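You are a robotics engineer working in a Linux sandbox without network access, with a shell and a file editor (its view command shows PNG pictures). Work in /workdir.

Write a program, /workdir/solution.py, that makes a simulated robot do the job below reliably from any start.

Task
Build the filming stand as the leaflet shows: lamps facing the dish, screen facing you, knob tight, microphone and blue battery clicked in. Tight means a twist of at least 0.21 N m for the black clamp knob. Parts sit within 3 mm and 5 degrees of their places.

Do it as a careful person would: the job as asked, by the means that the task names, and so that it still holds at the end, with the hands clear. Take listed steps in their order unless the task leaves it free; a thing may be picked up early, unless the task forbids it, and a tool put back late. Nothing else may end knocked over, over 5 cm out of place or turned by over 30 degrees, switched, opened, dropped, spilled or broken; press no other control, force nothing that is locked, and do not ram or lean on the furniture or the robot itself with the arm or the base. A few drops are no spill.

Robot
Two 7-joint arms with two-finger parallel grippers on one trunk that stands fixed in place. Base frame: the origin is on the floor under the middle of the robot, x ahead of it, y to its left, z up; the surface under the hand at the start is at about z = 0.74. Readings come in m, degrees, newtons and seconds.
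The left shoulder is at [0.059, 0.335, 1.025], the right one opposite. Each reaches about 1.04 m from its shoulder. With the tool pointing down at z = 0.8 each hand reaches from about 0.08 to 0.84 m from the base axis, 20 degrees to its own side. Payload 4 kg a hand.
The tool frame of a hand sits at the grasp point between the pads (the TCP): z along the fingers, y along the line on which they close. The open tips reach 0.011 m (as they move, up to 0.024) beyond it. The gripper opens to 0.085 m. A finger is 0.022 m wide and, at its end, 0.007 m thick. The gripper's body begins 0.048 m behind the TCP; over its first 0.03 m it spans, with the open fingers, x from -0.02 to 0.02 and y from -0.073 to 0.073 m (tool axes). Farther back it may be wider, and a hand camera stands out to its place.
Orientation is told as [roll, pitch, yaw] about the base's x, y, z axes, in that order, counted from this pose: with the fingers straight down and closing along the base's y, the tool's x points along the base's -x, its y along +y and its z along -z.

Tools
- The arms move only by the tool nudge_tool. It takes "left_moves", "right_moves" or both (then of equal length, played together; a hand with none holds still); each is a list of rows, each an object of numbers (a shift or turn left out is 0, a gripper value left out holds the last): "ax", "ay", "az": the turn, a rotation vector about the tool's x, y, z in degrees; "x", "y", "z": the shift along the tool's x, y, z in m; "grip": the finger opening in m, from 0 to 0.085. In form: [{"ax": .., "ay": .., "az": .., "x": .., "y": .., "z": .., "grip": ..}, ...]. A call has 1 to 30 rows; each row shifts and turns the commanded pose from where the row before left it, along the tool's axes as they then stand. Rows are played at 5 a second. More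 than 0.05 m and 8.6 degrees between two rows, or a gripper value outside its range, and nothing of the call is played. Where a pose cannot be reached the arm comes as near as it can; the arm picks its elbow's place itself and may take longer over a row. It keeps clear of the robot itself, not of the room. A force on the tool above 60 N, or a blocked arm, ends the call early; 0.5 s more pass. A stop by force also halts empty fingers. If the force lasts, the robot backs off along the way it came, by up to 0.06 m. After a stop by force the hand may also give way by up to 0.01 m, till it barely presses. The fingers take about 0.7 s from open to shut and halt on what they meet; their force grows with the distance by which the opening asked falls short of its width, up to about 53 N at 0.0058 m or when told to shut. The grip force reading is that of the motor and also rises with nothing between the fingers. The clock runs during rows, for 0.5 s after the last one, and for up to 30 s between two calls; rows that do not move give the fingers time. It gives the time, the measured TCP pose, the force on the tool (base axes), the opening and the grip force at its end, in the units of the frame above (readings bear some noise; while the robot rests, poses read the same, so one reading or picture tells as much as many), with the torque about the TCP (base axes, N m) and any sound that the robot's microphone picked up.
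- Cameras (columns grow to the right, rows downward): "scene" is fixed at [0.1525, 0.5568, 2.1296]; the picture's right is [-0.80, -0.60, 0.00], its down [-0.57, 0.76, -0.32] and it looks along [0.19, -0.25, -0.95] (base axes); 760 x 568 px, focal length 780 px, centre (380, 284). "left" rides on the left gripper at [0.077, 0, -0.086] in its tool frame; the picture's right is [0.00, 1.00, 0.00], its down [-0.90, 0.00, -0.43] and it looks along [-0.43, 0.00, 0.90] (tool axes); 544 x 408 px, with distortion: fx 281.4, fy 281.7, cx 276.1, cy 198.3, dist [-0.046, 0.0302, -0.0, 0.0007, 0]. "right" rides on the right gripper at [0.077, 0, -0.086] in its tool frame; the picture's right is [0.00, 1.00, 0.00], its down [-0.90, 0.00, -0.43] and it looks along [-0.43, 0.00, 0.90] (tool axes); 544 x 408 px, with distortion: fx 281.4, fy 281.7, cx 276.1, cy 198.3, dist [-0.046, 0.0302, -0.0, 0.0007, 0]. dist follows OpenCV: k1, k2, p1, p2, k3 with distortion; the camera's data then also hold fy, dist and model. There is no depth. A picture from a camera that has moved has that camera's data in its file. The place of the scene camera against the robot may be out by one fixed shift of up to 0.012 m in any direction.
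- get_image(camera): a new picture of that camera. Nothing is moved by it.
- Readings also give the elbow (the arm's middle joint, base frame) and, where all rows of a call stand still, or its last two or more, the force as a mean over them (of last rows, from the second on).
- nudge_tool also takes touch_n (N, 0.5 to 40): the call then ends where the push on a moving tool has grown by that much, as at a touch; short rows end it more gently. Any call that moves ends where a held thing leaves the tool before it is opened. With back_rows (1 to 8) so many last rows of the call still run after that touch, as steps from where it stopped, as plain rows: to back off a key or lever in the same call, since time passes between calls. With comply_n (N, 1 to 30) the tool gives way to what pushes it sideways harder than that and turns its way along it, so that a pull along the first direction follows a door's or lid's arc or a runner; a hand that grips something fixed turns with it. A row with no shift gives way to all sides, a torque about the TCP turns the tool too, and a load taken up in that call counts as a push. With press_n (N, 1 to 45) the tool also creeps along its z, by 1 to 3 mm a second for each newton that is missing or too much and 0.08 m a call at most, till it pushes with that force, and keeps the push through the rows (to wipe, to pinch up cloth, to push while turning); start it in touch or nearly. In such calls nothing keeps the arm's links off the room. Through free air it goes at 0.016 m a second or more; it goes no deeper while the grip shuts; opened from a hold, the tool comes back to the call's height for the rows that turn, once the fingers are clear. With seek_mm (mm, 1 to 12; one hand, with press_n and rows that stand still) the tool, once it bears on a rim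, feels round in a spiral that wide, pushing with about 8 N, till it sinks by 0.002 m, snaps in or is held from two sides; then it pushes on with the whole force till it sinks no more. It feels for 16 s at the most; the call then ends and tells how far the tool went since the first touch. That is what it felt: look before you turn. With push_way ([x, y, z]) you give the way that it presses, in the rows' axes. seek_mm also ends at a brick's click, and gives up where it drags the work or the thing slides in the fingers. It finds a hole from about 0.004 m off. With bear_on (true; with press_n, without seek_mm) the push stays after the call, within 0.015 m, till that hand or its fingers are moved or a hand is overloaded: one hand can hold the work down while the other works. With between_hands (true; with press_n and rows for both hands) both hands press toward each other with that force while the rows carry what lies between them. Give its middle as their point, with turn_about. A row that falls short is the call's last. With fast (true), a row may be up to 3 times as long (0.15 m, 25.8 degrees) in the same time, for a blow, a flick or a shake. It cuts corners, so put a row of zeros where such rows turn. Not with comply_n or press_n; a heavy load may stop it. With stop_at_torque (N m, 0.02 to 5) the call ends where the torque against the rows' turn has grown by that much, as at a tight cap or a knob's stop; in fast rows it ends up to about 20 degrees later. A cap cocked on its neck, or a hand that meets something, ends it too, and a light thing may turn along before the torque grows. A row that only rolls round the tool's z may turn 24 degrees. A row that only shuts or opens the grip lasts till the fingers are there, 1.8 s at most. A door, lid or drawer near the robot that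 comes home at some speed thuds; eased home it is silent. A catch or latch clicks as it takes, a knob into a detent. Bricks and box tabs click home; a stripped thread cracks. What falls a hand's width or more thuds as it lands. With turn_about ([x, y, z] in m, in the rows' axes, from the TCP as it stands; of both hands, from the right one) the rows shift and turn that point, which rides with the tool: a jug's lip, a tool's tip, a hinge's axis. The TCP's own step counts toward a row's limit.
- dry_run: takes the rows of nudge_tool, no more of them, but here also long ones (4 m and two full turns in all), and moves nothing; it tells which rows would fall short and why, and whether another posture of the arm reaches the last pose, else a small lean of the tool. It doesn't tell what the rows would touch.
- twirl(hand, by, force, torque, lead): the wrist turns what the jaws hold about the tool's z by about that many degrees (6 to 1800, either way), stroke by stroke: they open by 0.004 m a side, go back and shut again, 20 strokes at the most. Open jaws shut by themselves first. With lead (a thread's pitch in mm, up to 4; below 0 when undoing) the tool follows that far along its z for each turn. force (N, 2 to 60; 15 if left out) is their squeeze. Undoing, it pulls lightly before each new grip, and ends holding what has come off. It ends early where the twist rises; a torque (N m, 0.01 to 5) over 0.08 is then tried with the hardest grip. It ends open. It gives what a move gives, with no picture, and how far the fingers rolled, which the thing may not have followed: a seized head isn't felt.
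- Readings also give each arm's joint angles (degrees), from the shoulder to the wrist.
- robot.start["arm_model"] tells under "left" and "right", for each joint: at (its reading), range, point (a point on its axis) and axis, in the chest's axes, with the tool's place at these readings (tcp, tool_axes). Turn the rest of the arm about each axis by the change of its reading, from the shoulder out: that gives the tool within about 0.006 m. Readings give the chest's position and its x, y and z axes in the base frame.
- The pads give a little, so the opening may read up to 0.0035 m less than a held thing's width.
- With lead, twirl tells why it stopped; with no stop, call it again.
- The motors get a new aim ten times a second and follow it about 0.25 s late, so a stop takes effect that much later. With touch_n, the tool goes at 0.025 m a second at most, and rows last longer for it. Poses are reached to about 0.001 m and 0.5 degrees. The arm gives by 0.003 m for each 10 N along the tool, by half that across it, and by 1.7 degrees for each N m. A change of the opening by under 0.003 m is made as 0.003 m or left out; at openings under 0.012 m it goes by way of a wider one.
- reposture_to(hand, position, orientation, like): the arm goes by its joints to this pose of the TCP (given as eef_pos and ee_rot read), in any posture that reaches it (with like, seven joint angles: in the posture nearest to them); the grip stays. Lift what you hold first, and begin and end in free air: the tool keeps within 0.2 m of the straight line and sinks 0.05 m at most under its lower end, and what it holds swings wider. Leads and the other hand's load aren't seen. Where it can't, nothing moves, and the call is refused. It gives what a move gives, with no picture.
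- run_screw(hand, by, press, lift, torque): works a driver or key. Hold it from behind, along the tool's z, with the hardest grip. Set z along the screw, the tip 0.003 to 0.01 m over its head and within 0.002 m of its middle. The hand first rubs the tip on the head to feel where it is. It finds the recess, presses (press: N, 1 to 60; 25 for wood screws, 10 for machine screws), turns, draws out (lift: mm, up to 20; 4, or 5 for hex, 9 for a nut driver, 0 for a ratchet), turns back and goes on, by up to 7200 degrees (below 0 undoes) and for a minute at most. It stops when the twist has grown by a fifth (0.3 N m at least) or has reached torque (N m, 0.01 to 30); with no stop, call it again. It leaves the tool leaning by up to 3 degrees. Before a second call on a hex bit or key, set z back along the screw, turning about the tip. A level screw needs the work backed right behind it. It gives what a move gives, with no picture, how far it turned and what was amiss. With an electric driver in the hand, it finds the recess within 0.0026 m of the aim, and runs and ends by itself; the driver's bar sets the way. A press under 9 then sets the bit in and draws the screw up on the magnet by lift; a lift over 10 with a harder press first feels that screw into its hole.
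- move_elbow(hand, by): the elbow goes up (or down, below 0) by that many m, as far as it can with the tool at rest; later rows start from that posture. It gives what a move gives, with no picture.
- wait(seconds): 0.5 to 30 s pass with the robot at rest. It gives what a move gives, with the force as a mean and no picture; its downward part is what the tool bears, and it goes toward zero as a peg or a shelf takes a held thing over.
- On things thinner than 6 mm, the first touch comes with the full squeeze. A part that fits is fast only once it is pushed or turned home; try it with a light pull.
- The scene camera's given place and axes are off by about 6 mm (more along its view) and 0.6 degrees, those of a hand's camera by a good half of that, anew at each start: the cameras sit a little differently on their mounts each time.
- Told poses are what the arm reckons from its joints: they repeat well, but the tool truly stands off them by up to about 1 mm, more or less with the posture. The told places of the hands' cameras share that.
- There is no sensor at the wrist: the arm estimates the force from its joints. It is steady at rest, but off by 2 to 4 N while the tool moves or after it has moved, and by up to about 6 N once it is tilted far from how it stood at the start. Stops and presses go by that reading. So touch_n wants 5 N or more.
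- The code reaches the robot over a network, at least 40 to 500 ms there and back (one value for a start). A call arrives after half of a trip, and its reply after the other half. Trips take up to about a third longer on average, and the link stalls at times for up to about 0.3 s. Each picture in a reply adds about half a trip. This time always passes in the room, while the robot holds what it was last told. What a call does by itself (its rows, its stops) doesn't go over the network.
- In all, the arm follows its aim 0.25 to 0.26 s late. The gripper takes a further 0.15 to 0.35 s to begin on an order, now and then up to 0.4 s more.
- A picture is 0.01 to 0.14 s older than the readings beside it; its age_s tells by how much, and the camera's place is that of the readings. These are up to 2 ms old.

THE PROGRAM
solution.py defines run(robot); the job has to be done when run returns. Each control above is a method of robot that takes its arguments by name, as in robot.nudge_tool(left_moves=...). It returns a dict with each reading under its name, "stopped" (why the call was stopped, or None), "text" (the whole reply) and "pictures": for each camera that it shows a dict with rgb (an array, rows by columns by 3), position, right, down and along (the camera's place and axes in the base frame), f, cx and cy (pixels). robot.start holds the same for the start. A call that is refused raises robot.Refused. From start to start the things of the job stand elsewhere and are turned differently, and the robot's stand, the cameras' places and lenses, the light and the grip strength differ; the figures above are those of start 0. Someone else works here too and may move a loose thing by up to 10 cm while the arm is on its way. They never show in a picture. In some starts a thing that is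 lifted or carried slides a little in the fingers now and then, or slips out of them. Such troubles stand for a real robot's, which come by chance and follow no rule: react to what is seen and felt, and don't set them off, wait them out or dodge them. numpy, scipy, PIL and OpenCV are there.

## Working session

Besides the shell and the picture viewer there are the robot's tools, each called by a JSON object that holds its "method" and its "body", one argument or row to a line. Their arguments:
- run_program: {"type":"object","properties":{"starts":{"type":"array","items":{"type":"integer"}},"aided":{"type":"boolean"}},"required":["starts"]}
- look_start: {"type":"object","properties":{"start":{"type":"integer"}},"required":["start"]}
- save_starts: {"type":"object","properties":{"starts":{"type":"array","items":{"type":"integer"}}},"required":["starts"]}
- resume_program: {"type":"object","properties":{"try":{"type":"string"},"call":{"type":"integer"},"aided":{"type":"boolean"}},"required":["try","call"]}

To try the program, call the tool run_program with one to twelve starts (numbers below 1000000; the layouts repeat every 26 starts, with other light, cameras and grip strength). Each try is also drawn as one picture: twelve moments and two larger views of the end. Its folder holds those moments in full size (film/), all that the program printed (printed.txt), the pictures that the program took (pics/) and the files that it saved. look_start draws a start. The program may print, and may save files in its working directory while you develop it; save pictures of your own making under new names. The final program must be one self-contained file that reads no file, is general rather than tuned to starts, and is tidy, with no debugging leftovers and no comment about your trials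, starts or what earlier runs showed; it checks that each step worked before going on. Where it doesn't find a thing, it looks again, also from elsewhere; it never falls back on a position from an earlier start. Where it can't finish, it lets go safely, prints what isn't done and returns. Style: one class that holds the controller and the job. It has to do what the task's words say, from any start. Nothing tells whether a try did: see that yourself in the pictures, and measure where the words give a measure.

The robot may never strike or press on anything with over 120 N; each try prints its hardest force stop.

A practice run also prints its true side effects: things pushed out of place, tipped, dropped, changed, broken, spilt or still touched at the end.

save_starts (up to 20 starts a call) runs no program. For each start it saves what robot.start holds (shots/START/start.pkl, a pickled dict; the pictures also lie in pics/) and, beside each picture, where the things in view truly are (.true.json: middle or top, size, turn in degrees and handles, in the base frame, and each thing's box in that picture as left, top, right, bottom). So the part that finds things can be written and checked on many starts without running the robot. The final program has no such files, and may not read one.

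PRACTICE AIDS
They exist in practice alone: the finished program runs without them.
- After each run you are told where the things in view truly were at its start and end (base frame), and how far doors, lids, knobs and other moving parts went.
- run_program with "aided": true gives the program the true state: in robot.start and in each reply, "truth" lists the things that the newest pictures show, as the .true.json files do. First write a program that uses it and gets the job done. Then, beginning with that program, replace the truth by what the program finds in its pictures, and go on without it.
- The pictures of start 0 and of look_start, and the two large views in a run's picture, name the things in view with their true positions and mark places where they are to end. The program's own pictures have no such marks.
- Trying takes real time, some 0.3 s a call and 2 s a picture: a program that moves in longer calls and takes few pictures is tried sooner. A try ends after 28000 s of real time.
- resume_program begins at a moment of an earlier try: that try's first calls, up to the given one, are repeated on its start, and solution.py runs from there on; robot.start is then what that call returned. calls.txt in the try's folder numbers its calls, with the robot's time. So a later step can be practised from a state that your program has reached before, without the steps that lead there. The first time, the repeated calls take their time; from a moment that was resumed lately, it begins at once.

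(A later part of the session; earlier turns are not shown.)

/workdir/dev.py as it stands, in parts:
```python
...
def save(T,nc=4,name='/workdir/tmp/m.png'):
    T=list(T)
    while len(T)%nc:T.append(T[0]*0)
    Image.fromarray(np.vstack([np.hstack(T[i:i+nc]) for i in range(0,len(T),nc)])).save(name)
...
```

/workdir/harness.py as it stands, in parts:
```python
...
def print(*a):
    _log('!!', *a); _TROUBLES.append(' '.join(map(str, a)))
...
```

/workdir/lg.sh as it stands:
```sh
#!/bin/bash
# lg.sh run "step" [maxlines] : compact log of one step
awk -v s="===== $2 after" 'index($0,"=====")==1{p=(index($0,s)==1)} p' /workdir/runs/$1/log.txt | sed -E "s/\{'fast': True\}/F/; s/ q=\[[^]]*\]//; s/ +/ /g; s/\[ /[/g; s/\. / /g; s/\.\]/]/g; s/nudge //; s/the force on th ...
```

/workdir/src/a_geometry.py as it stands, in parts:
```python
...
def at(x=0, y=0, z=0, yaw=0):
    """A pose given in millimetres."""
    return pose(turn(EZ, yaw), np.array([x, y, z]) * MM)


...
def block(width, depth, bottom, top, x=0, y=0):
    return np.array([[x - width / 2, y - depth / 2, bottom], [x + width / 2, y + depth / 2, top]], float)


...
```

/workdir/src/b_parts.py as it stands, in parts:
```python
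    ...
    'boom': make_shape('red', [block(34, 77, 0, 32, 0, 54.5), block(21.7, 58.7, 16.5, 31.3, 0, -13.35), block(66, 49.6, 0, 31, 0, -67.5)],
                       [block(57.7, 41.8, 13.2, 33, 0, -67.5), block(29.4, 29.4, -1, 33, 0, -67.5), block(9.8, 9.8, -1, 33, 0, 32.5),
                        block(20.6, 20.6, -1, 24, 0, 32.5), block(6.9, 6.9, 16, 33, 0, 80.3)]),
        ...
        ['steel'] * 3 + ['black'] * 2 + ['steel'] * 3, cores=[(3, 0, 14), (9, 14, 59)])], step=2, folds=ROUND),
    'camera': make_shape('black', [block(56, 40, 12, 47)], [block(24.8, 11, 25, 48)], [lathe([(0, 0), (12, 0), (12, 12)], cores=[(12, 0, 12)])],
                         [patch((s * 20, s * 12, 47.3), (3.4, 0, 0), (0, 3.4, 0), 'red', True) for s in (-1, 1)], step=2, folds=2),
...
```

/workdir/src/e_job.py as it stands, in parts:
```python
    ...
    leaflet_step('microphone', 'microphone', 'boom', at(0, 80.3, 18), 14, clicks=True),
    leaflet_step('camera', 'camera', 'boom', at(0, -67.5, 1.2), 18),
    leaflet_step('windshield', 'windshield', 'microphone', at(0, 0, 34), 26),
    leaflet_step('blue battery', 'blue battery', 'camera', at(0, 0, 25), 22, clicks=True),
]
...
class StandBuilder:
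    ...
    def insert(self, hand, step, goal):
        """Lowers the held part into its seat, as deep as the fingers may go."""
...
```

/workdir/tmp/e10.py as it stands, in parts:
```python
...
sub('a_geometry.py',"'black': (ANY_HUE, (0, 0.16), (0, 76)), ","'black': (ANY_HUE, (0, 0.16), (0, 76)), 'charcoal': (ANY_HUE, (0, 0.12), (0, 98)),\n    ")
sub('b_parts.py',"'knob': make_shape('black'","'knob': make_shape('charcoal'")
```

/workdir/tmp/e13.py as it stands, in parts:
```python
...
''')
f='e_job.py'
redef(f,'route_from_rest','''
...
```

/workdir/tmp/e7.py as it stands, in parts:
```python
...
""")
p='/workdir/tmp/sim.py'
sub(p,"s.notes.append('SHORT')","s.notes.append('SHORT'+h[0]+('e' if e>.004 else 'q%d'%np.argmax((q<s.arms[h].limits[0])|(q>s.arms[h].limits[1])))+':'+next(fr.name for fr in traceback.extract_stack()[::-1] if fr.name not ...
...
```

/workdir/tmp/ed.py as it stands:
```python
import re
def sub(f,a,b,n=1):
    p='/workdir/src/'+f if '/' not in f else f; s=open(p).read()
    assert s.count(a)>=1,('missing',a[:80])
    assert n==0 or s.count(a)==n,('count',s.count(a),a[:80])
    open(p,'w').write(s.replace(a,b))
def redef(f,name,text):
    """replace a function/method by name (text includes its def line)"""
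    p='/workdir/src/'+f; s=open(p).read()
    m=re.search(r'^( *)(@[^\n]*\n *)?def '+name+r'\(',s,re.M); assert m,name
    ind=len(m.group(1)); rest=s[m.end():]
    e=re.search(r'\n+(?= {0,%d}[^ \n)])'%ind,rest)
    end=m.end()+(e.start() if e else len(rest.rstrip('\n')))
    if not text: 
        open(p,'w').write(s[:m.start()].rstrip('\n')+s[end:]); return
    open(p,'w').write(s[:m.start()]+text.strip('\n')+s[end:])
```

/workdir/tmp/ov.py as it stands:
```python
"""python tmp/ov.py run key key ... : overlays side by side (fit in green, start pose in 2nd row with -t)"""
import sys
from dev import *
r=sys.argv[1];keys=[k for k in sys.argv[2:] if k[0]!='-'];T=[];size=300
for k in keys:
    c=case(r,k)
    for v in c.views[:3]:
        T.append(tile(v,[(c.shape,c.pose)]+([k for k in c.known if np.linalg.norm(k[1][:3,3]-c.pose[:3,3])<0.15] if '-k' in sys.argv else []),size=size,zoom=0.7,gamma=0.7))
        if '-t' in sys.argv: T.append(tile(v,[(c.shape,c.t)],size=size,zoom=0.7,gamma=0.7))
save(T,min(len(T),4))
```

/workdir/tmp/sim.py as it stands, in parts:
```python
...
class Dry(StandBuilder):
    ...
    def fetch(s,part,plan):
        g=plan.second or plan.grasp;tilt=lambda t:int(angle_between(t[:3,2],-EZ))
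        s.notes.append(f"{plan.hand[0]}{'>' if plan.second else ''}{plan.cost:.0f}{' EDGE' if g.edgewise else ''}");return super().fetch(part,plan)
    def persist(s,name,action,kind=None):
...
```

```bash
cd /workdir && for r in 017_start82 017_start88; do W=170 ./lg.sh $r 'microphone' 200 | grep -A14 "> press_in" | cut -c1-150; done; python tmp/ov.py 021_start82 0585_025 0601_031 0538_011 0530_008 0569_021 0569_022
```

```text
 > press_in left microphone [586.4 -24.6 982 ][179.3 -15.8 29.8] [0.01 0 1 ] 0.0000
 #477 l n=5 {t6} p=[586.2 -24.1 994.3] r=[0 16 -150] F=[2 0.6 0 ] w=17.5 g=46 STOP stopped in row 3 (left hand): touch; the commanded pose now lies on
 #478 l n=1 {'press_n': 10, 'seek_mm': 3, 'push_way': [0.26, 0.0, 0.96]} p=[586.6 -25.5 983 ] r=[1 16 -151] F=[5.4 -1.7 7.5] w=17.5 g=46 the left tool
 #479 l n=5 p=[587.1 -25.6 982.8] r=[1 16 -150] F=[4.7 0 12.9] w=17.5 g=46 
 #480 l n=5 p=[587.9 -25.3 982.5] r=[2 17 -150] F=[5.4 0 16.3] w=17.5 g=46 
 #481 l n=6 p=[588.3 -25.3 982.1] r=[2 17 -150] F=[4.2 0.5 21.4] w=17.5 g=45 
 #482 l n=6 p=[589.7 -25.1 981.3] r=[1 16 -150] F=[4.5 1.3 28 ] w=17.9 g=46 heard: snap
 #483 l n=7 p=[589.2 -25.2 981.5] r=[1 17 -150] F=[5.1 0.7 19.6] w=17.9 g=46 
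 < press_in cpu=0.1 True
#484 l n=2 p=[589.5 -25.4 981.2] r=[1 17 -150] F=[2.3 -1.3 0.6] w=39.6 g=0 
#485 l n=3 p=[585 -25.3 1006.1] r=[0 16 -150] F=[1.7 0.9 0.5] w=39.6 g=0 
#486 l n=2 p=[589.4 -26.2 1020.9] r=[1 17 -150] F=[1.7 -1.7 0.3] w=39.6 g=0 
> see_seated left microphone@[593.4 -24.1 919.5][-1 -1.4 29.9] microphone
 #487 l n=2 p=[589.4 -26.2 1021 ] r=[1 17 -150] F=[1.7 -1.8 0.3] w=85.2 g=0 
 ~ 0488_167_see_stand_base d=[0.1 0.4 0 ][0 0 0.1] due=1039 e=0.48 c=0.83
 > press_in right microphone [606.1 -17.3 974.2][179.3 -45.2 -30.6] [0 0 1] 0.0000
 #436 r n=5 {t6} p=[606.8 -17.1 975.2] r=[0 46 149] F=[0.3 0.1 3.7] w=18.0 g=48 
 #437 r n=5 p=[607.1 -16.9 974.9] r=[0 46 149] F=[0.1 0 6.9] w=18.0 g=48 
 #438 r n=6 p=[607.1 -16.5 974.3] r=[0 46 149] F=[-1.9 0.1 12.9] w=18.0 g=49 
 #439 r n=6 p=[607.8 -16.8 973.4] r=[0 46 149] F=[0.2 0.2 18.8] w=18.0 g=49 heard: snap
 #440 r n=5 p=[607.9 -17 973.4] r=[0 46 149] F=[0.4 0.8 13.2] w=18.0 g=49 
 < press_in cpu=0.0 True
#441 r n=2 p=[607.5 -16.8 973.6] r=[0 46 149] F=[0.4 1.2 -1.6] w=40.5 g=0 
#442 r n=3 p=[606.6 -17.3 1008.1] r=[1 45 149] F=[0.4 0.9 0.5] w=40.5 g=0 
#443 r n=2 p=[607.8 -17.1 1019 ] r=[0 46 149] F=[0.5 1.5 -2.1] w=40.5 g=0 
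> see_seated right microphone@[623.6 -26 918.6][0.5 0.9 148.9] microphone
 #444 r n=2 p=[607.8 -17 1018.8] r=[0 46 149] F=[0.3 1.5 -2.4] w=84.7 g=0 
 ~ 0445_156_see_stand_base d=[0.2 0.1 0 ][0 0 0.2] due=443 e=0.37 c=0.78
 ~ 0445_157_see_stand_boom d=[0.3 0.4 0 ][0.2 0 0.6] due=247 e=0.76 c=0.86
 ~ 0445_158_seated_microphone d=[0.1 0.3 0.2][0.4 0.5 0 ] due=161 e=0.56 c=0.83
```

View /workdir/tmp/m.png

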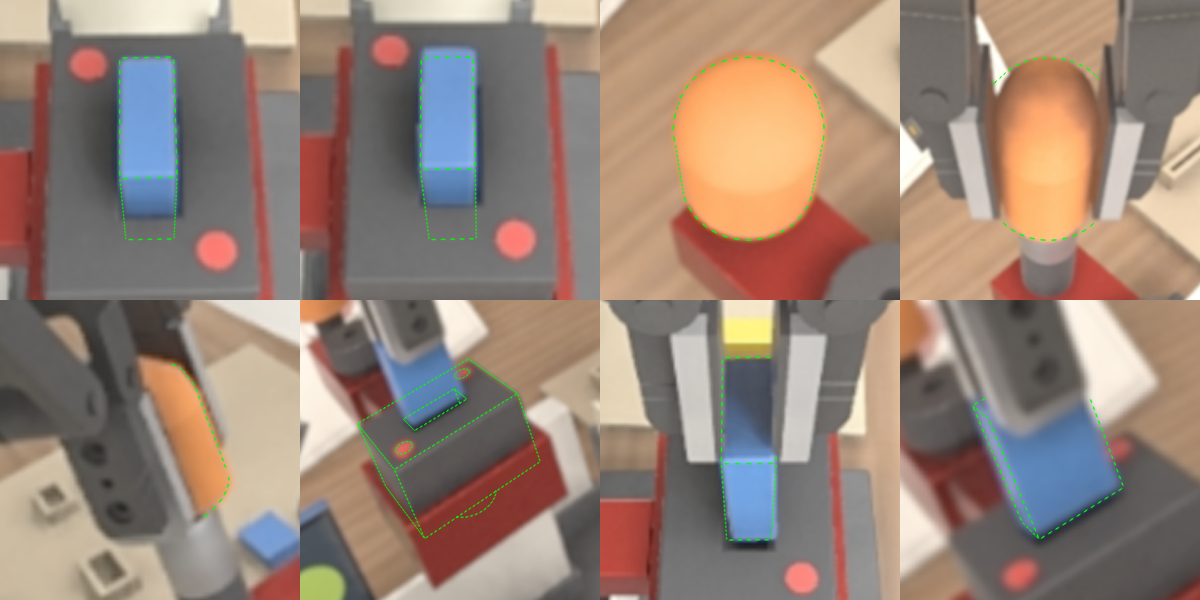

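```bash
cd /workdir && grep -nE "^ *#56[3-9]" runs/021_start82/log.txt | cut -c1-260; cat dev.py | head -60; grep -rl "blue camera battery" runs/021_start82 shots/0 2>/dev/null | head -3
```

```text
78:  #563 t=1278 nudge r n=2  p=[ 408.4 -555.1 1071.4] r=[  0.   0. -90.] F=[-0.5  1.5 -1.6] w=85.2 g=0 q=[-53  16 -27  84   8  81 116]  
79:  #564 t=1282 nudge r n=10 {'fast': True} p=[ 322.   -14.6 1090.9] r=[ 25. -40. -45.] F=[ 0.6  0.6 -1.9] w=85.2 g=0 q=[-41 -36 -87 104   5  53  89]  
80:  #565 t=1286 move_ r n=0 {'by': 0.3} p=[ 322.2  -14.8 1091.3] r=[ 25. -40. -45.] F=[ 1.8 -1.4 -1.3] w=85.2 g=0 q=[ -81  -10 -156  105   46   68   50]  right hand out of reach, approached as far as the arm can: row 1
82:   #567 t=1287 nudge r n=2  p=[ 322.2  -14.8 1100.1] r=[ 25. -40. -45.] F=[ 1.4  1.2 -0.1] w=85.2 g=0 q=[ -80  -10 -156  104   45   70   51]  
83:   #568 t=1295 repos r n=0 {'position': [0.41, -0.56, 1.07], 'orientation': [0, 0, -90], 'like': [-22, 9, 0, 88, 0, 83, 118]} p=[ 409.7 -555.8 1069.9] r=[  0.  -0. -90.] F=[ 0.7  0.3 -1.5] w=85.2 g=0 q=[-28  14   6  85  -1  80 124]  
84:  #569 t=1296 nudge r n=3 {'fast': True} p=[ 410.6 -556.3 1070.1] r=[  0.   0. -90.] F=[ 0.5 -0.3 -1.1] w=85.2 g=0 q=[-29  15   6  85  -2  81 125]  
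import pickle,sys,time,glob,json,os
for f in sorted(glob.glob('/workdir/src/*.py')): exec(compile(open(f).read(),f,'exec'))
from PIL import Image
np.set_printoptions(precision=2,suppress=True,linewidth=150)
def show(t): return 'None' if t is None else f"{np.round(t[:3,3]*1000,1)} {np.round(Rotation.from_matrix(t[:3,:3]).as_euler('xyz',degrees=True),1)}"
def diff(a,b):
    d=inverse(a)@b; return f"{np.round(d[:3,3]*1000,1)}{np.round(np.degrees(rotation_vector(d[:3,:3])),1)}"
def brief(x): return 'None' if x is None else f"{show(x.pose)} due={x.due:.0f} e={x.edges:.2f} c={x.colours:.2f} ev={x.evidence:.0f} lead={getattr(x,'lead',9):.2f}"
class Unp(pickle.Unpickler):
    def persistent_load(self,k): return SHAPES[k]
def load(p): return Unp(open(p,'rb')).load()
def rundir(run): return run if '/' in run else '/workdir/runs/'+run
def state(run,name='base'): return Record(**load(f'{rundir(run)}/ck_{name}.pkl')[1])
def view(run,call,corr=None):
    e=pickle.load(open(glob.glob(f'{rundir(run)}/ov/v{call}*.pkl')[0],'rb'));v=make_view(e['picture'],e['hand'],e['tool'],e['blinds'],corr[e['hand']] if corr else e['correction']);v.call=call;v.truth=e['truth'];return v
def views(run,lo=0,hi=9999,corr=None): return [view(run,os.path.basename(f)[1:-4],corr) for f in sorted(glob.glob(f'{rundir(run)}/ov/v*.pkl')) if lo<=int(os.path.basename(f)[1:5])<=hi]
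def case(run,key):
    c=Record(**load(glob.glob(f'{rundir(run)}/ov/{key}*.pkl')[0]));c.views=[view(run,k) for k in c.views];return c
def draw(img,view,shape,t,others=(),col=(0,255,0),z=1,off=(0,0)):
    idx,w=visible_edges(view,shape,t,others)
    P=apply(t,shape.points[idx]);T=shape.tangents[idx]@t[:3,:3].T*shape.lengths[idx][:,None]*0.22
    a=(project(view,P-T)[0]-off+0.5)*z-0.5;b=(project(view,P+T)[0]-off+0.5)*z-0.5
    for p,q in zip(a,b): cv2.line(img,tuple((p*16).astype(int)),tuple((q*16).astype(int)),col,1,cv2.LINE_AA,4)
def tile(view,items,size=380,zoom=1.0,full=False,bare=False,gamma=1):
    if full:
        img=view.image.clip(0,255).astype(np.uint8).copy();z=1;off=np.zeros(2)
    else:
        sh,t=items[0];px=project(view,apply(t,sh.corners))[0].clip(0,view.size);c=(px.min(0)+px.max(0))/2;r=min(max((px.max(0)-px.min(0)).max()/2*1.15/zoom,20),272);z=size/(2*r);off=c-r
        M=np.array([[z,0,(-off[0]+0.5)*z-0.5],[0,z,(-off[1]+0.5)*z-0.5]])
        img=cv2.warpAffine(view.image,M,(size,size),flags=cv2.INTER_CUBIC).clip(0,255).astype(np.uint8)
    if gamma!=1: img=(255*(img/255)**gamma).astype(np.uint8)
    for k,(sh,t) in enumerate([] if bare else items): draw(img,view,sh,t,items[:k]+items[k+1:],z=z,off=off,col=(0,255,0) if k==0 or full else (0,200,255))
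    return np.ascontiguousarray(img[::-1,::-1])
def save(T,nc=4,name='/workdir/tmp/m.png'):
    T=list(T)
    while len(T)%nc:T.append(T[0]*0)
    Image.fromarray(np.vstack([np.hstack(T[i:i+nc]) for i in range(0,len(T),nc)])).save(name)
def items(st,*without): return [(t.shape,t.pose) for t in [*st.furniture.values(),*st.parts] if t.pose is not None and t.kind not in without]
NAMES={'camera stand base':'base','small tasting dish':'dish','white reflector card':'card','blue monitor':'monitor','white power bank':'power bank','square column':'column','red boom':'boom','small black camera':'camera','orange windshield':'windshield','lamp stalk':'stalk','grey lamp head':'head','yellow lamp battery':'yellow battery','lamp diffuser':'diffuser'}
def truths(s):
    seen={}
    for f in glob.glob(f'/workdir/shots/{s%26}/pics/*.true.json'):
        for t in json.load(open(f))['things']:
            if t['name'] in NAMES: seen[(NAMES[t['name']],tuple(t['centre']))]=dict(t,kind=NAMES[t['name']])
    return list(seen.values())
```

```bash
cd /workdir && ls tmp/*leaf* *leaf* 2>/dev/null; ls runs/021_start82 runs/021_start82/film | head -40
```

```text
tmp/leaf.py
tmp/leaf0.png
tmp/leaf1.png
tmp/leaf2.png
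runs/021_start82:
calls.txt
ck_base.pkl
ck_blue_battery.pkl
ck_end.pkl
ck_windshield.pkl
film
film.png
log.txt
ov
pics
printed.txt
solution.py

runs/021_start82/film:
00_1173s.png
01_1173s.png
02_1236s.png
03_1236s.png
04_1236s.png
05_1236s.png
06_1316s.png
07_1316s.png
08_1316s.png
09_1316s.png
10_1368s.png
11_1368s.png
```

```bash
cd /workdir && python -c "
from PIL import Image
for k in range(3): print(Image.open(f'tmp/leaf{k}.png').size)"; cat tmp/leaf.py | head -30
```

```text
(1980, 1260)
(1980, 1260)
(1980, 1260)
from util import *
import glob
fs=sorted(f for f in glob.glob('runs/004_start0/pics/*_left.png') if '000_' not in f)
bl=np.array([0.735,0.311,0.742]);br=np.array([0.685,-0.103,0.742])
u=(br-bl)/np.linalg.norm(br-bl); back=np.array([-u[1],u[0],0]); v=back*0.5+np.array([0,0,0.866])
tiles=[]
for i,f in enumerate(fs):
    c=load(f); vv=(0.22,0.135,0.05)[i//5]; uu=(0.05,0.13,0.21,0.29,0.37)[i%5]
    a,b=np.meshgrid(np.linspace(-0.055,0.055,660),np.linspace(0.05,-0.055,630))
    P=bl+u*(uu+a[...,None])+v*(vv+b[...,None])
    q=proj(c,P.reshape(-1,3)).reshape(630,660,2).astype(np.float32)
    tiles.append(cv2.remap(c['rgb'],q[...,0],q[...,1],cv2.INTER_CUBIC))
for k in range(3):
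    t=tiles[k*5:k*5+5]+[np.zeros_like(tiles[0])]
    Image.fromarray(np.vstack([np.hstack(t[:3]),np.hstack(t[3:])])).save(f'tmp/leaf{k}.png')
```

View /workdir/tmp/leaf2.png

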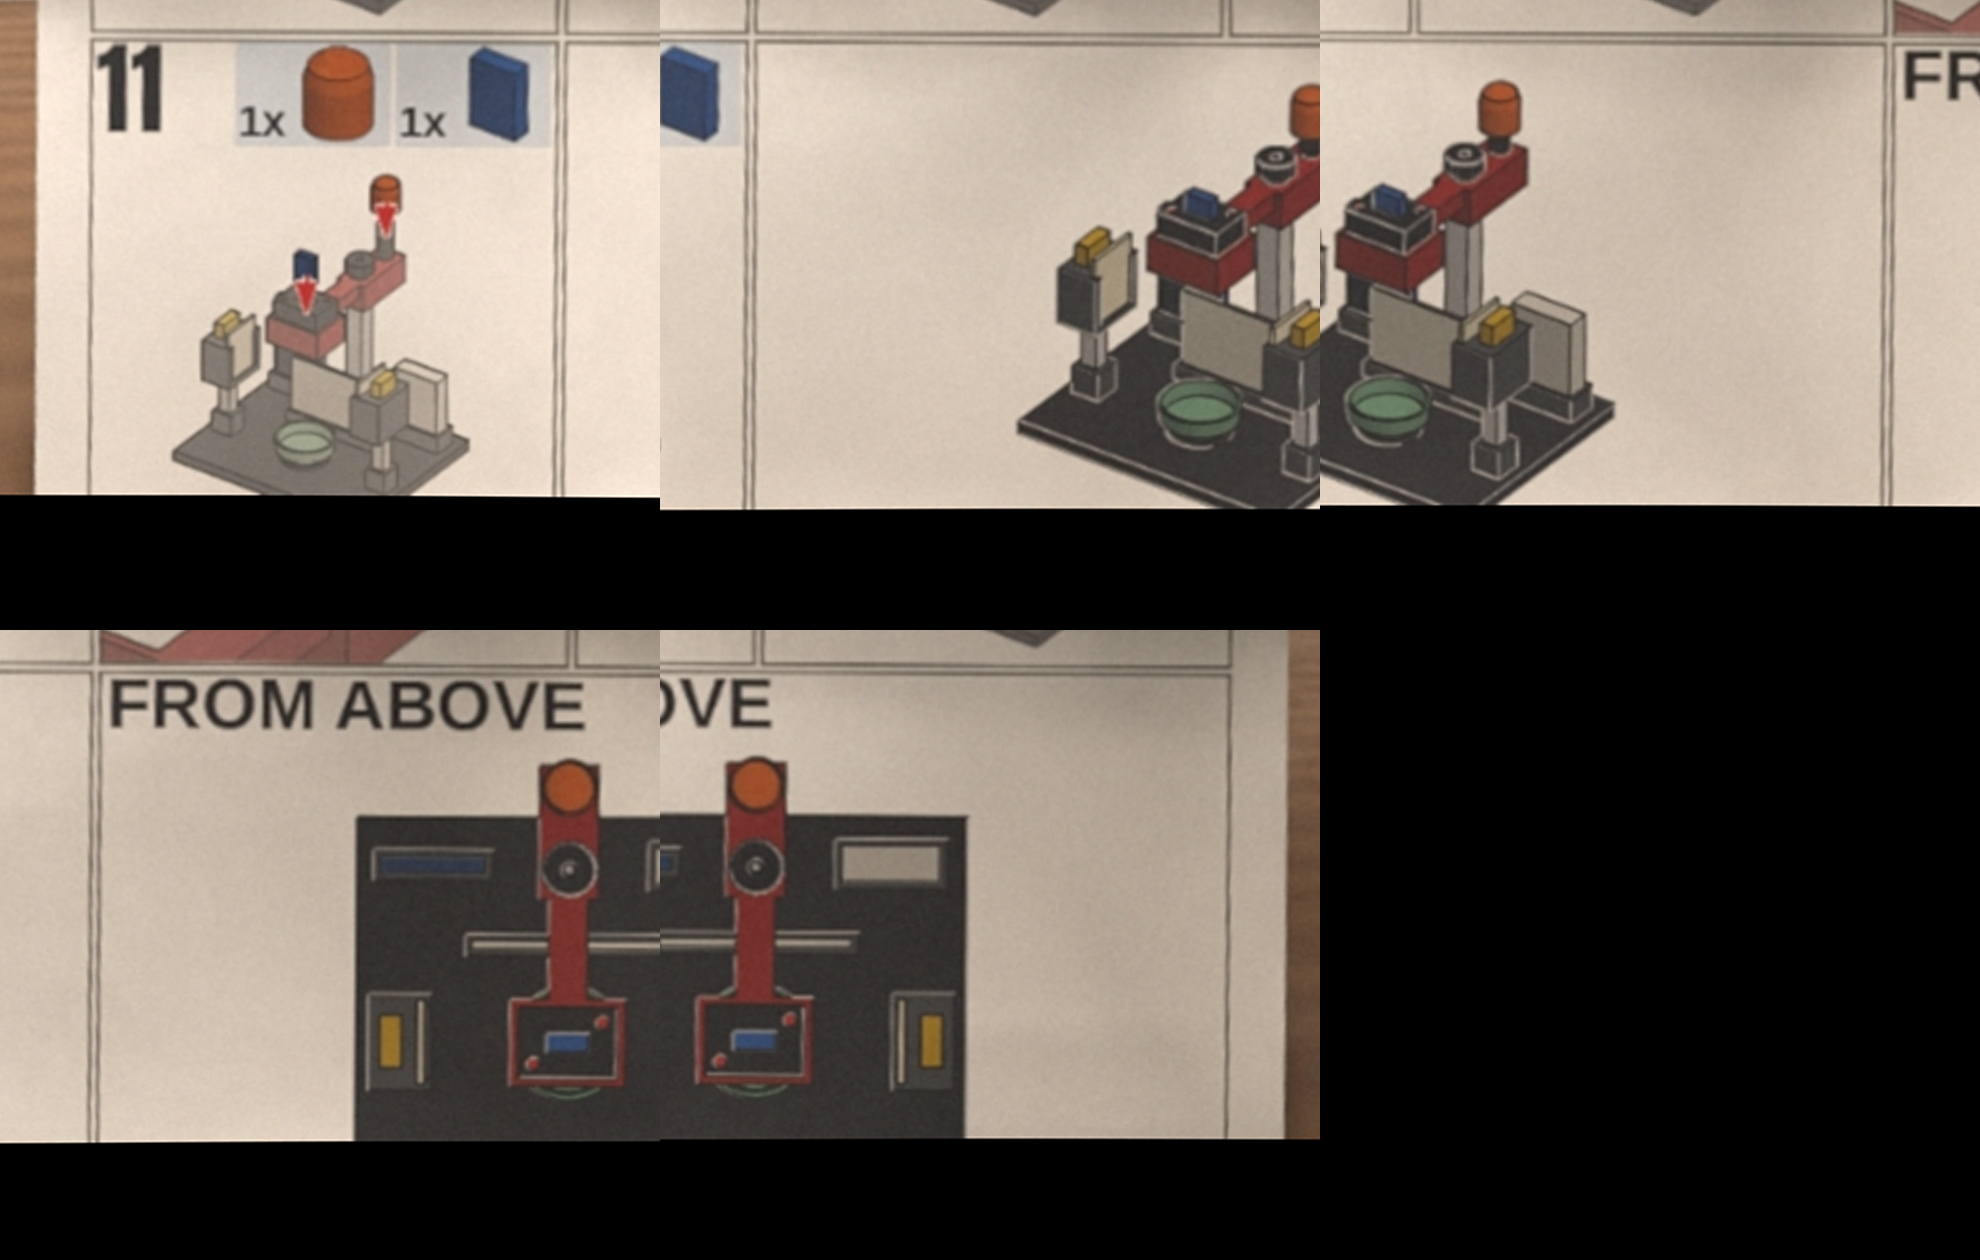

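```bash
cd /workdir && python -c "
from PIL import Image
im=Image.open('tmp/leaf2.png').crop((1050,70,1320,330)).resize((1080,1040),Image.BICUBIC); im.save('tmp/m.png')"
```

```text
(no output)
```

View /workdir/tmp/m.png

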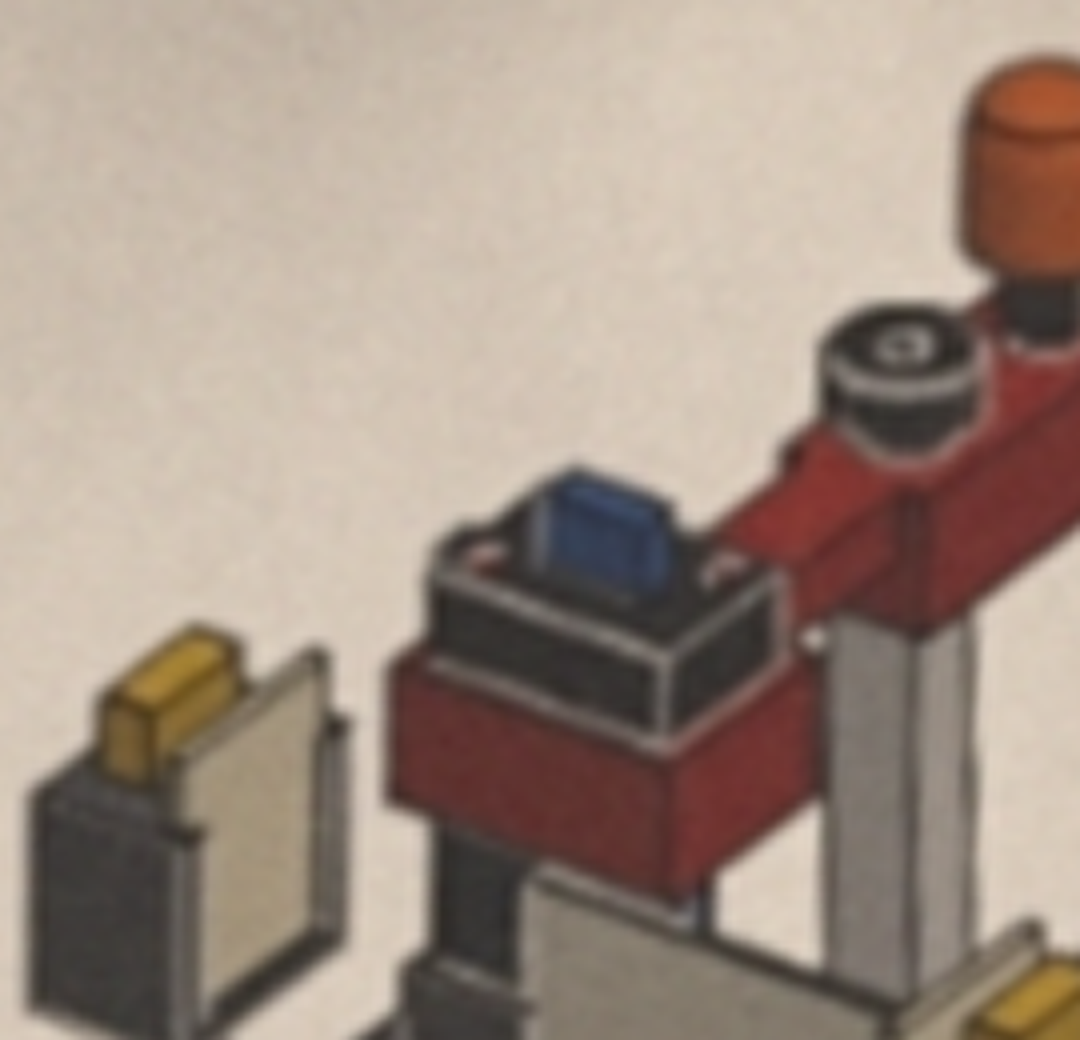

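```bash
cd /workdir && for r in 017_start82 017_start88 017_start93; do W=170 ./lg.sh $r 'camera' 200 | grep -A26 "> press_in" | grep -vE "see_stand_base| F p=" | cut -c1-130; done
```

```text
 > press_in right camera [442.4 -23.8 961.7][179.5 0.4 89.3] [0.01 0 1 ] 0.0000
 #509 r n=6 {t6} p=[442.2 -23.7 964.3] r=[1 0 -91] F=[0.8 0.3 0.4] w=40.0 g=45 STOP stopped in row 6 (right hand): touch; the comm
 #510 r n=2 {t11} p=[442.1 -22.9 964 ] r=[1 0 -91] F=[0.1 0.2 6 ] w=40.0 g=45 
 < press_in cpu=0.0 True
#511 r n=2 p=[442 -23.1 964.2] r=[1 0 -91] F=[1.4 0.7 -1.1] w=62.0 g=0 
#512 r n=3 p=[442 -23.8 999.6] r=[0 -1 -91] F=[0.8 0.3 0.5] w=62.0 g=0 
#513 r n=2 p=[442.6 -23 1004.2] r=[1 0 -91] F=[0.1 0.8 -1.3] w=62.0 g=0 
> see_seated right camera@[442.6 -22.6 903.8][0.6 0 -90.6] camera
 #514 r n=2 p=[442.6 -22.9 1004.2] r=[1 0 -91] F=[0.2 0.7 -1.2] w=85.2 g=0 
 ~ 0515_179_see_stand_boom d=[0.9 0.4 0 ][0.2 0.4 0.1] due=1227 e=0.69 c=0.80
 ~ 0515_180_seated_camera d=[0.5 0.2 1.1][0.2 0.5 0.1] due=503 e=0.69 c=0.84
< see_seated cpu=0.3 0.0011
 > press_in right camera [472.7 -25.3 956 ][-179.9 1.2 0.4] [0.01 0 1 ] 0.0000
 #462 r n=6 {t6} p=[472.6 -24.9 959 ] r=[0 -1 180] F=[0.9 0 0.1] w=56.1 g=49 STOP stopped in row 6 (right hand): touch; the comman
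 #463 r n=2 {t11} p=[472.3 -24.8 958.8] r=[0 -1 180] F=[-2.6 0.9 5.6] w=56.1 g=49 
 < press_in cpu=0.0 True
#464 r n=2 p=[472.4 -24.8 958.9] r=[0 -1 180] F=[-1 0.2 0.7] w=78.3 g=0 
#465 r n=3 p=[472.8 -25.4 994.2] r=[0 -1 180] F=[-1.1 0.2 -1 ] w=78.3 g=0 
#466 r n=2 p=[472.8 -24 998.7] r=[0 -1 180] F=[0.3 0.4 -2.5] w=78.3 g=0 
> see_seated right camera@[473.6 -24.9 904.6][0.9 0.1 89.9] camera
 #467 r n=2 p=[472.8 -24 998.7] r=[0 -1 180] F=[0.1 0.6 -2.6] w=85.1 g=0 
 ~ 0468_168_see_stand_boom d=[0.2 0.4 0.1][0.4 0.2 0.2] due=724 e=0.73 c=0.75
 ~ 0468_169_seated_camera d=[0.1 0.2 1.1][0.8 0.3 0.4] due=554 e=0.64 c=0.32
 ~ 0474_170_seated_camera d=[0.3 0.3 1.9][0.5 0.4 0.1] due=1139 e=0.63 c=0.80
< see_seated cpu=0.8 0.0019
 > press_in right camera [468.3 77.8 961.6][179.6 0.6 90 ] [0 0.01 1 ] 0.0000
 #509 r n=6 {t6} p=[468.4 78.5 964.6] r=[1 -1 -90] F=[-2.2 1.5 -1 ] w=40.0 g=41 STOP stopped in row 6 (right hand): touch; the com
 #510 r n=2 {t11} p=[468.3 78.4 964.4] r=[1 0 -90] F=[-3.7 2 6.1] w=40.0 g=41 
 < press_in cpu=0.0 True
#511 r n=2 p=[468.4 78.3 964.5] r=[1 0 -90] F=[-1.7 2.1 0.9] w=61.9 g=0 
#512 r n=3 p=[468.8 77.4 999.4] r=[0 0 -90] F=[0.9 2.5 -1.9] w=61.9 g=0 
#513 r n=2 p=[468.6 78.5 1004.3] r=[1 0 -90] F=[-1 2.9 -2.2] w=61.9 g=0 
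> see_seated right camera@[468.9 77.9 904.6][0.4 0.3 90.2] camera
 #514 r n=2 p=[468.6 78.5 1004.2] r=[1 0 -90] F=[-1.1 2.8 -2.1] w=85.2 g=0 
 ~ 0515_175_see_stand_boom d=[0.7 0.1 0.1][0.1 0.1 0 ] due=1235 e=0.77 c=0.80
 ~ 0515_176_seated_camera d=[0.1 0.3 2.4][0 0.4 0.2] due=539 e=0.77 c=0.89
< see_seated cpu=0.3 0.0024
> push_home camera@[468.6 77.9 904.2][0.3 0.2 -89.8] camera
 #516 r n=2 p=[468.6 78.5 1004.3] r=[1 0 -90] F=[-1.2 2.9 -1.9] w=0.0 g=33 
 #518 move_ r n=0 {'by': 0.3} p=[468.5 78.3 1001.2] r=[0 0 0] F=[0 2.4 -1.3] w=0.0 g=32 right hand out of reach, approached as far
 #519 r n=2 p=[468.6 78.2 985.5] r=[0 0 0] F=[-1.6 1.8 0.6] w=0.0 g=33 
 #520 r n=5 {t10} p=[468 78.5 975.9] r=[0 0 0] F=[0.8 0.7 0.2] w=0.0 g=33 STOP stopped in row 5 (right hand): touch; the commanded
 #521 r n=7 p=[467.2 78.7 975.5] r=[0 0 0] F=[-2.9 0.2 9.3] w=0.0 g=32 
 #522 r n=5 p=[468.3 78.1 1013.6] r=[0 0 0] F=[-1.3 0.9 -2.6] w=0.0 g=32 
 #523 r n=2 p=[466.9 78.7 1020.5] r=[0 0 0] F=[-2.5 1.2 -2.3] w=0.0 g=32 
< push_home cpu=0.1 (right 0.0022)
> see_seated right camera@[468.6 77.9 904.2][0.3 0.2 -89.8] camera
 #524 r n=2 p=[467 78.6 1020.5] r=[0 0 0] F=[-2.4 1.2 -2.6] w=85.2 g=0 
 ~ 0525_178_see_stand_boom d=[0 0.3 0 ][0 0.1 0.1] due=716 e=0.80 c=0.91
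```

```bash
cd /workdir && python - <<'E'
import sys; sys.path.insert(0,'tmp')
from ed import *
sub('e_job.py',"at(0, -67.5, 1.2), 18)","at(0, -67.5, 4), 15)")
sub('e_job.py',"at(0, 0, 25), 22, clicks=True)","at(0, 0, 28), 19, clicks=True)")
sub('e_job.py',"at(0, 0, 34), 26)","at(0, 0, 35), 25)")
sub('b_parts.py',"block(57.7, 41.8, 13.2, 33, 0, -67.5)","block(57.7, 41.8, 16, 33, 0, -67.5)")
sub('b_parts.py',"block(24.8, 11, 25, 48)","block(24.8, 11, 28, 48)")
sub('/workdir/tmp/sim.py',"g.edgewise","g.shut")
E
awk '/===== base/,/===== dish/' runs/017_start87/log.txt | sed -E "s/\{'fast': True\}/F/; s/ +/ /g; s/\[ /[/g" | cut -c1-330 | tail -42
```

```text
> find_base_again
 > unwind right
 #105 t=186 nudge r n=8 p=[526.6 175.3 906.3] r=[0. 30. 180.] F=[0.2 -0.5 1.2] w=42.9 g=0 q=[87 62 70 70 -42 56 -30] right hand out of reach, approached as far as the arm can: row 1 (row 1: the arm would meet the other arm; short by 0.028 m and 0.0 degrees)
 #106 t=186 nudge r n=8 p=[526.5 175.4 906.3] r=[0. 30. 180.] F=[0.2 -0.5 1.2] w=42.9 g=0 q=[87 62 70 70 -42 56 -30] right hand out of reach, approached as far as the arm can: row 1 (row 1: the arm would meet the other arm; short by 0.028 m and 0.0 degrees)
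!! reflector card: the right hand did not arrive: it fell short
> free_hand left
> free_hand right
> find_base_again
 > unwind right
 #107 t=187 nudge r n=8 p=[526.5 175.3 906.3] r=[0. 30. 180.] F=[0.2 -0.6 1.1] w=42.9 g=0 q=[87 62 70 70 -42 56 -30] right hand out of reach, approached as far as the arm can: row 1 (row 1: the arm would meet the other arm; short by 0.028 m and 0.0 degrees)
 #108 t=188 nudge r n=8 p=[526.5 175.3 906.3] r=[0. 30. 180.] F=[0.2 -0.5 1.2] w=42.9 g=0 q=[87 62 70 70 -42 56 -30] right hand out of reach, approached as far as the arm can: row 1 (row 1: the arm would meet the other arm; short by 0.028 m and 0.0 degrees)
!! reflector card: the right hand did not arrive: it fell short
> free_hand left
> free_hand right
> find_base_again
 > unwind right
 #109 t=189 nudge r n=8 p=[526.5 175.3 906.3] r=[0. 30. 180.] F=[0.2 -0.5 1.1] w=42.9 g=0 q=[87 62 70 70 -42 56 -30] right hand out of reach, approached as far as the arm can: row 1 (row 1: the arm would meet the other arm; short by 0.028 m and 0.0 degrees)
 #110 t=190 nudge r n=8 p=[526.5 175.3 906.3] r=[0. 30. 180.] F=[0.2 -0.5 1.1] w=42.9 g=0 q=[87 62 70 70 -42 56 -30] right hand out of reach, approached as far as the arm can: row 1 (row 1: the arm would meet the other arm; short by 0.028 m and 0.0 degrees)
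!! reflector card: the right hand did not arrive: it fell short
> free_hand left
> free_hand right
> find_base_again
 > unwind right
 #111 t=191 nudge r n=8 p=[526.5 175.3 906.3] r=[0. 30. 180.] F=[0.2 -0.5 1.2] w=42.9 g=0 q=[87 62 70 70 -42 56 -30] right hand out of reach, approached as far as the arm can: row 1 (row 1: the arm would meet the other arm; short by 0.028 m and 0.0 degrees)
 #112 t=191 nudge r n=8 p=[526.5 175.4 906.3] r=[0. 30. 180.] F=[0.2 -0.5 1.2] w=42.9 g=0 q=[87 62 70 70 -42 56 -30] right hand out of reach, approached as far as the arm can: row 1 (row 1: the arm would meet the other arm; short by 0.028 m and 0.0 degrees)
!! reflector card: the right hand did not arrive: it fell short
> free_hand left
> free_hand right
> find_base_again
 > unwind right
 #113 t=192 nudge r n=8 p=[526.5 175.3 906.3] r=[0. 30. 180.] F=[0.2 -0.5 1.2] w=42.9 g=0 q=[87 62 70 70 -42 56 -30] right hand out of reach, approached as far as the arm can: row 1 (row 1: the arm would meet the other arm; short by 0.028 m and 0.0 degrees)
 #114 t=193 nudge r n=8 p=[526.5 175.3 906.3] r=[0. 30. 180.] F=[0.2 -0.5 1.1] w=42.9 g=0 q=[87 62 70 70 -42 56 -30] right hand out of reach, approached as far as the arm can: row 1 (row 1: the arm would meet the other arm; short by 0.028 m and 0.0 degrees)
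!! reflector card: the right hand did not arrive: it fell short
!! gave up on the reflector card
> free_hand left
> unwind left
 #115 t=196 nudge l n=10 p=[528.5 -22.3 1099.7] r=[0. 13. 91.] F=[-0.7 -1.4 -2.4] w=42.5 g=0 q=[21 35 -22 51 3 87 50] 
 #116 t=201 repos l n=0 {'position': [0.41, 0.6, 1.07], 'orientation': [0, 0, 90], 'like': [-38, 15, 0, 81, 0, 84, 126]} p=[410. 603.7 1070.4] r=[0. -0. 90.] F=[0.7 -1. -0.5] w=42.5 g=0 q=[-38 18 0 80 0 82 128] 
#117 t=202 nudge l n=3 F p=[410.3 603.6 1070.3] r=[0. -0. 90.] F=[0.9 -0.9 -0.5] w=42.5 g=0 q=[-38 18 0 80 0 82 128] 
> free_hand right
#118 t=206 nudge r n=12 F p=[409.6 -456.5 1071. ] r=[-0. 0. -90.] F=[-0.7 0. 0.5] w=42.9 g=0 q=[-11 9 11 92 -2 80 112] 
!! Not done: reflector card, dish, monitor, power bank, left stalk, right stalk, left lamp, right lamp, left diffuser, right diffuser, left lamp battery, right lamp battery, column, boom, knob, microphone, camera, windshield, blue battery
```

```bash
cd /workdir && cat src/d_arm.py
```

```text
# ---------------------------------------------------------------------------------------------
# The hand's shape and the arm's kinematics.
# ---------------------------------------------------------------------------------------------

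OPEN = 0.085
DOWN = np.diag([-1.0, 1.0, -1.0])
MOUNT = pose(np.stack([EY, turn(EY, -25.5) @ -EX, turn(EY, -25.5) @ EZ], 1), (0.077, 0, -0.086))


def tip_reach(opening):
    """How far the fingertips stand beyond the TCP at an opening."""
    return 0.011 - 0.044 + np.sqrt(0.0575 ** 2 - (np.asarray(opening) / 2 - 0.0055) ** 2)


def bar(start, end, width, thickness):
    """A box between two points of the tool's y-z plane (millimetres)."""
    start, end = np.array([0, *start]) * MM, np.array([0, *end]) * MM
    return pose(swing(EZ, unit(end - start)), (start + end) / 2), np.array([width * MM, thickness * MM, np.linalg.norm(end - start)]) / 2


def finger_boxes(opening):
    """The two finger ends in the tool frame."""
    gap, tip = opening / MM / 2, tip_reach(opening) / MM
    pads = [block(22, 7, tip - 37.5, tip, 0, side * (gap + 3.5)) for side in (-1, 1)]
    backs = [block(17, 7, tip - 40, tip - 6, 0, side * (gap + 10)) for side in (-1, 1)]
    return box_set([as_box(b) for b in pads + backs])


def link_boxes(opening):
    """The fingers' links and the palm in the tool frame."""
    gap, tip = opening / MM / 2, tip_reach(opening) / MM
    crank = [np.interp(gap, (0, 20, 42.5), values) for values in ((58, 64, 66), (-66, -80, -96))]
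    boxes = [as_box(block(38, 44, -70, -48)), as_box(block(38, 88, -100, -66))]
    for side in np.array([(-1, 1), (1, 1)]):
        boxes += [bar(side * (gap + 8, tip - 41), side * (13, -84), 38, 13),
                  bar(side * (gap + 6, tip - 42), side * (gap + 33, tip - 51), 28, 14),
                  bar(side * (gap + 28, tip - 48), side * crank, 22, 14)]
    return box_set(boxes)


WRIST = box_set([as_box(block(76, 76, -160, -97)), as_box(block(88, 88, -355, -160)), as_box(block(22, 34, -124, -81, -44)),
                 as_box(block(36, 96, -180, -143, 50)), as_box(block(36, 10, -128, -102, 54)),
                 (MOUNT @ at(z=-14), np.array([14, 14, 14]) * MM)])


def hand_boxes(opening):
    return joined([finger_boxes(opening), link_boxes(opening), WRIST])


def make_arm(model, chest):
    """The joints of an arm in the base frame, from the robot's own description of it."""
    return Record(zero=np.array(model['at']), limits=np.array(model['range']).T,
                  points=apply(chest, model['point']), axes=unit(model['axis']) @ chest[:3, :3].T,
                  tool=chest @ pose(Rotation.from_matrix(np.transpose(model['tool_axes'])).as_matrix(), model['tcp']))


def forward(arm, joints):
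    """Tool poses, joint points and joint axes for an (n, 7) array of joint angles."""
    steps = turn(arm.axes, joints - arm.zero)
    r, p = np.eye(3), np.zeros((len(joints), 3))
    points, axes = [], []
    for k in range(7):
        points.append(r @ arm.points[k] + p)
        r = r @ steps[:, k]
        axes.append(r @ arm.axes[k])
        p = points[-1] - r @ arm.points[k]
    return pose(r, p) @ arm.tool, np.stack(points, 1), np.stack(axes, 1)


def joint_step(arm, joints, wanted):
    """The smallest change of the joints toward a tool pose, and what was amiss before it."""
    (now,), (points,), (axes,) = forward(arm, joints[None])
    error = np.r_[wanted[:3, 3] - now[:3, 3], rotation_vector(wanted[:3, :3] @ now[:3, :3].T)]
    jacobian = np.hstack([np.cross(axes, now[:3, 3] - points), axes]).T
    step = jacobian.T @ np.linalg.solve(jacobian @ jacobian.T + 1e-4 * np.eye(6), error)
    return joints + np.degrees(step), np.abs(error).max()


def followed(arm, joints, poses):
    """The joint angles that the arm would take along the poses, or None if it would fall short."""
    track = [joints]
    low = np.minimum(arm.limits[0] + (5, 5, 5, 14, 5, 3, 5), joints - 0.5)
    high = np.maximum(arm.limits[1] - (5, 5, 5, 3, 5, 3, 5), joints + 0.5)
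    for t in poses:
        for _ in range(4):
            joints, amiss = joint_step(arm, joints, t)
            if amiss < 0.004:
                break
        if amiss > 0.004 or (joints < low).any() or (joints > high).any() or np.abs(joints - track[-1]).max() > 45:
            return None
        track.append(joints)
    return np.array(track[1:])


def limb_frames(arm, joints):
    """Frames in the middle of the upper arm and the forearm, with z along them."""
    points = forward(arm, joints)[1]
    start, end = points[:, [1, 3]].reshape(-1, 3), points[:, [3, 5]].reshape(-1, 3)
    along = unit(end - start)
    across = unit(np.cross(along, (0.01, 0.02, 1)))
    return pose(np.stack([across, np.cross(along, across), along], -1), (start + end) / 2).reshape(-1, 2, 4, 4)


LIMBS = [box_set([as_box(block(100, 100, -length / 2, length / 2))]) for length in (500, 400)]


def arm_boxes(arm, joints, tool, opening):
    return joined([placed(hand_boxes(opening), tool), *map(placed, LIMBS, limb_frames(arm, joints[None])[0])])


def strain(arm, tools):
    """How awkward tool poses are for an arm with its elbow up: about 0 if easy, infinite if out of reach."""
    shoulder = arm.points[1]
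    upper, fore, hand = np.linalg.norm(np.diff([*arm.points[[1, 3, 5]], arm.tool[:3, 3]], axis=0), axis=1)
    offset = tools[..., :3, 3] - hand * tools[..., :3, 2] - shoulder
    reach, way = np.linalg.norm(offset, axis=-1), unit(offset)
    along = (upper ** 2 - fore ** 2 + reach ** 2) / (2 * reach)
    elbow = along[..., None] * way + np.sqrt(np.maximum(upper ** 2 - along ** 2, 0))[..., None] * unit(EZ - way * way[..., 2:])
    bend = angle_between(offset - elbow, tools[..., :3, 2])
    cost = (np.maximum(reach - 0.66, 0) / 0.04) ** 2 + (np.maximum(0.36 - reach, 0) / 0.06) ** 2
    lean = np.degrees(np.arcsin(np.clip(np.sum(unit(offset * (1, 1, 0)) * elbow, -1) / upper, -1, 1)))
    forearm = ((offset - elbow)[..., None, :] @ tools[..., :3, :2])[..., 0, :]
    roll = np.abs(np.degrees(np.arctan2(forearm[..., 1], forearm[..., 0])))
    cost += (np.maximum(bend - 95, 0) / 12) ** 2 + (np.maximum(32 - bend, 0) / 12) ** 2
    cost += (np.maximum(15 - lean, 0) / 6) ** 2 + (np.maximum(roll - 152, 0) / 14) ** 2
    feasible = (reach < 0.72) & (reach > 0.27) & (bend < 112) & (lean > 0) & (offset[..., 0] > 0)
    return np.where(feasible, cost, np.inf)


def elbow_swivel(arm, joints):
    """By how many degrees the elbow is swung away from its highest place."""
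    shoulder, elbow, wrist = forward(arm, joints[None])[1][0, [1, 3, 5]]
    return angle_between(np.cross(wrist - shoulder, elbow - shoulder), np.cross(wrist - shoulder, EZ))


def straight_way(start, end, step=0.045, turn_step=8.2, long_way=False):
    """Tool poses on the straight way to `end`: z swings the short way round while the tool rolls about it."""
    tilt = swing(start[:3, 2], end[:3, 2])
    roll = heading(((tilt @ start[:3, :3]).T @ end[:3, :3])[:, 0])
    roll -= 360 * np.sign(roll) * long_way
    shift = end[:3, 3] - start[:3, 3]
    count = int(np.ceil(max(np.linalg.norm(shift) / step, np.hypot(angle_of(tilt), roll) / turn_step, 1e-6)))
    shares = np.arange(1, count + 1) / count
    tilts = Rotation.from_rotvec(shares[:, None] * rotation_vector(tilt)).as_matrix()
    return pose(tilts @ start[:3, :3] @ turn(EZ, shares * roll), start[:3, 3] + shares[:, None] * shift)


def rows_along(start, poses):
    """The rows for nudge_tool that take the tool through the poses."""
    steps = inverse(np.concatenate([start[None], poses[:-1]])) @ poses
    values = np.hstack([steps[:, :3, 3], np.degrees(rotation_vector(steps[:, :3, :3]))])
    return [dict(zip(('x', 'y', 'z', 'ax', 'ay', 'az'), map(float, row))) for row in values]


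LIFTS = sorted(itertools.product((0, 0.03, 0.07, 0.12, 0.17, 0.23), repeat=2), key=lambda pair: sum(pair) + 0.3 * max(pair))


def plan_route(arm, joints, start, goal, body, obstacles, margin=0.02):
    """A way up, across and down for the hand's boxes: its corners and the joint angles at its end, or None."""
    def clear(poses, least):
        return box_gaps(body, poses, obstacles).min() >= least

    @functools.cache
    def corner(end, lift):
        foot = (start, goal)[end]
        inward = unit((arm.points[1] - foot[:3, 3]) * (1, 1, 0))
        tops = shifted(foot, lift * EZ + np.array([0, 0.3, 0.6, 1])[:, None] * lift * inward)
        top = tops[np.argmin(strain(arm, tops) + (0, 1, 2, 3))]
        least = min(box_gaps(body, foot, obstacles)[0] - 2 * MM, 6 * MM)
        free = clear(top, margin) and clear(straight_way(foot, top, 0.02), least)
        return top if free and (not lift or np.isfinite(strain(arm, top))) else None

    for long_way in (False, True):
        misses = 0
        for rise, fall in LIFTS:
            up, over = corner(0, rise), corner(1, fall)
            if up is None or over is None or not clear(straight_way(up, over, 0.025, 8, long_way), margin - 3 * MM):
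                continue
            legs = [(start, up, False), (up, over, long_way), (over, goal, False)]
            poses = np.concatenate([straight_way(a, b, 0.05, 15, far) for a, b, far in legs])
            track = followed(arm, joints, poses)
            if track is not None:
                limbs = limb_frames(arm, track)
                if all(box_gaps(LIMBS[k], limbs[:, k], obstacles).min() > 0.01 for k in (0, 1)):
                    return Record(legs=legs, joints=track[-1])
            misses += 1
            if misses == 2:
                break
    return None


def tool_rotation(yaw, pitch=0, roll=0):
    return turn(EZ, yaw) @ turn(EY, pitch) @ turn(EX, roll) @ DOWN


SIGHT = turn(EY, -12) @ EZ
STANCES = tool_rotation(*np.array(list(itertools.product(range(0, 360, 15), range(-55, 40, 15), (-25, -12, 0, 12, 25)))).T)


def viewpoints(target, distance):
    """Tool poses from which the hand's camera sees a point well clear of the fingers."""
    return pose(STANCES, target - STANCES @ (distance * SIGHT + MOUNT[:3, 3]))
```

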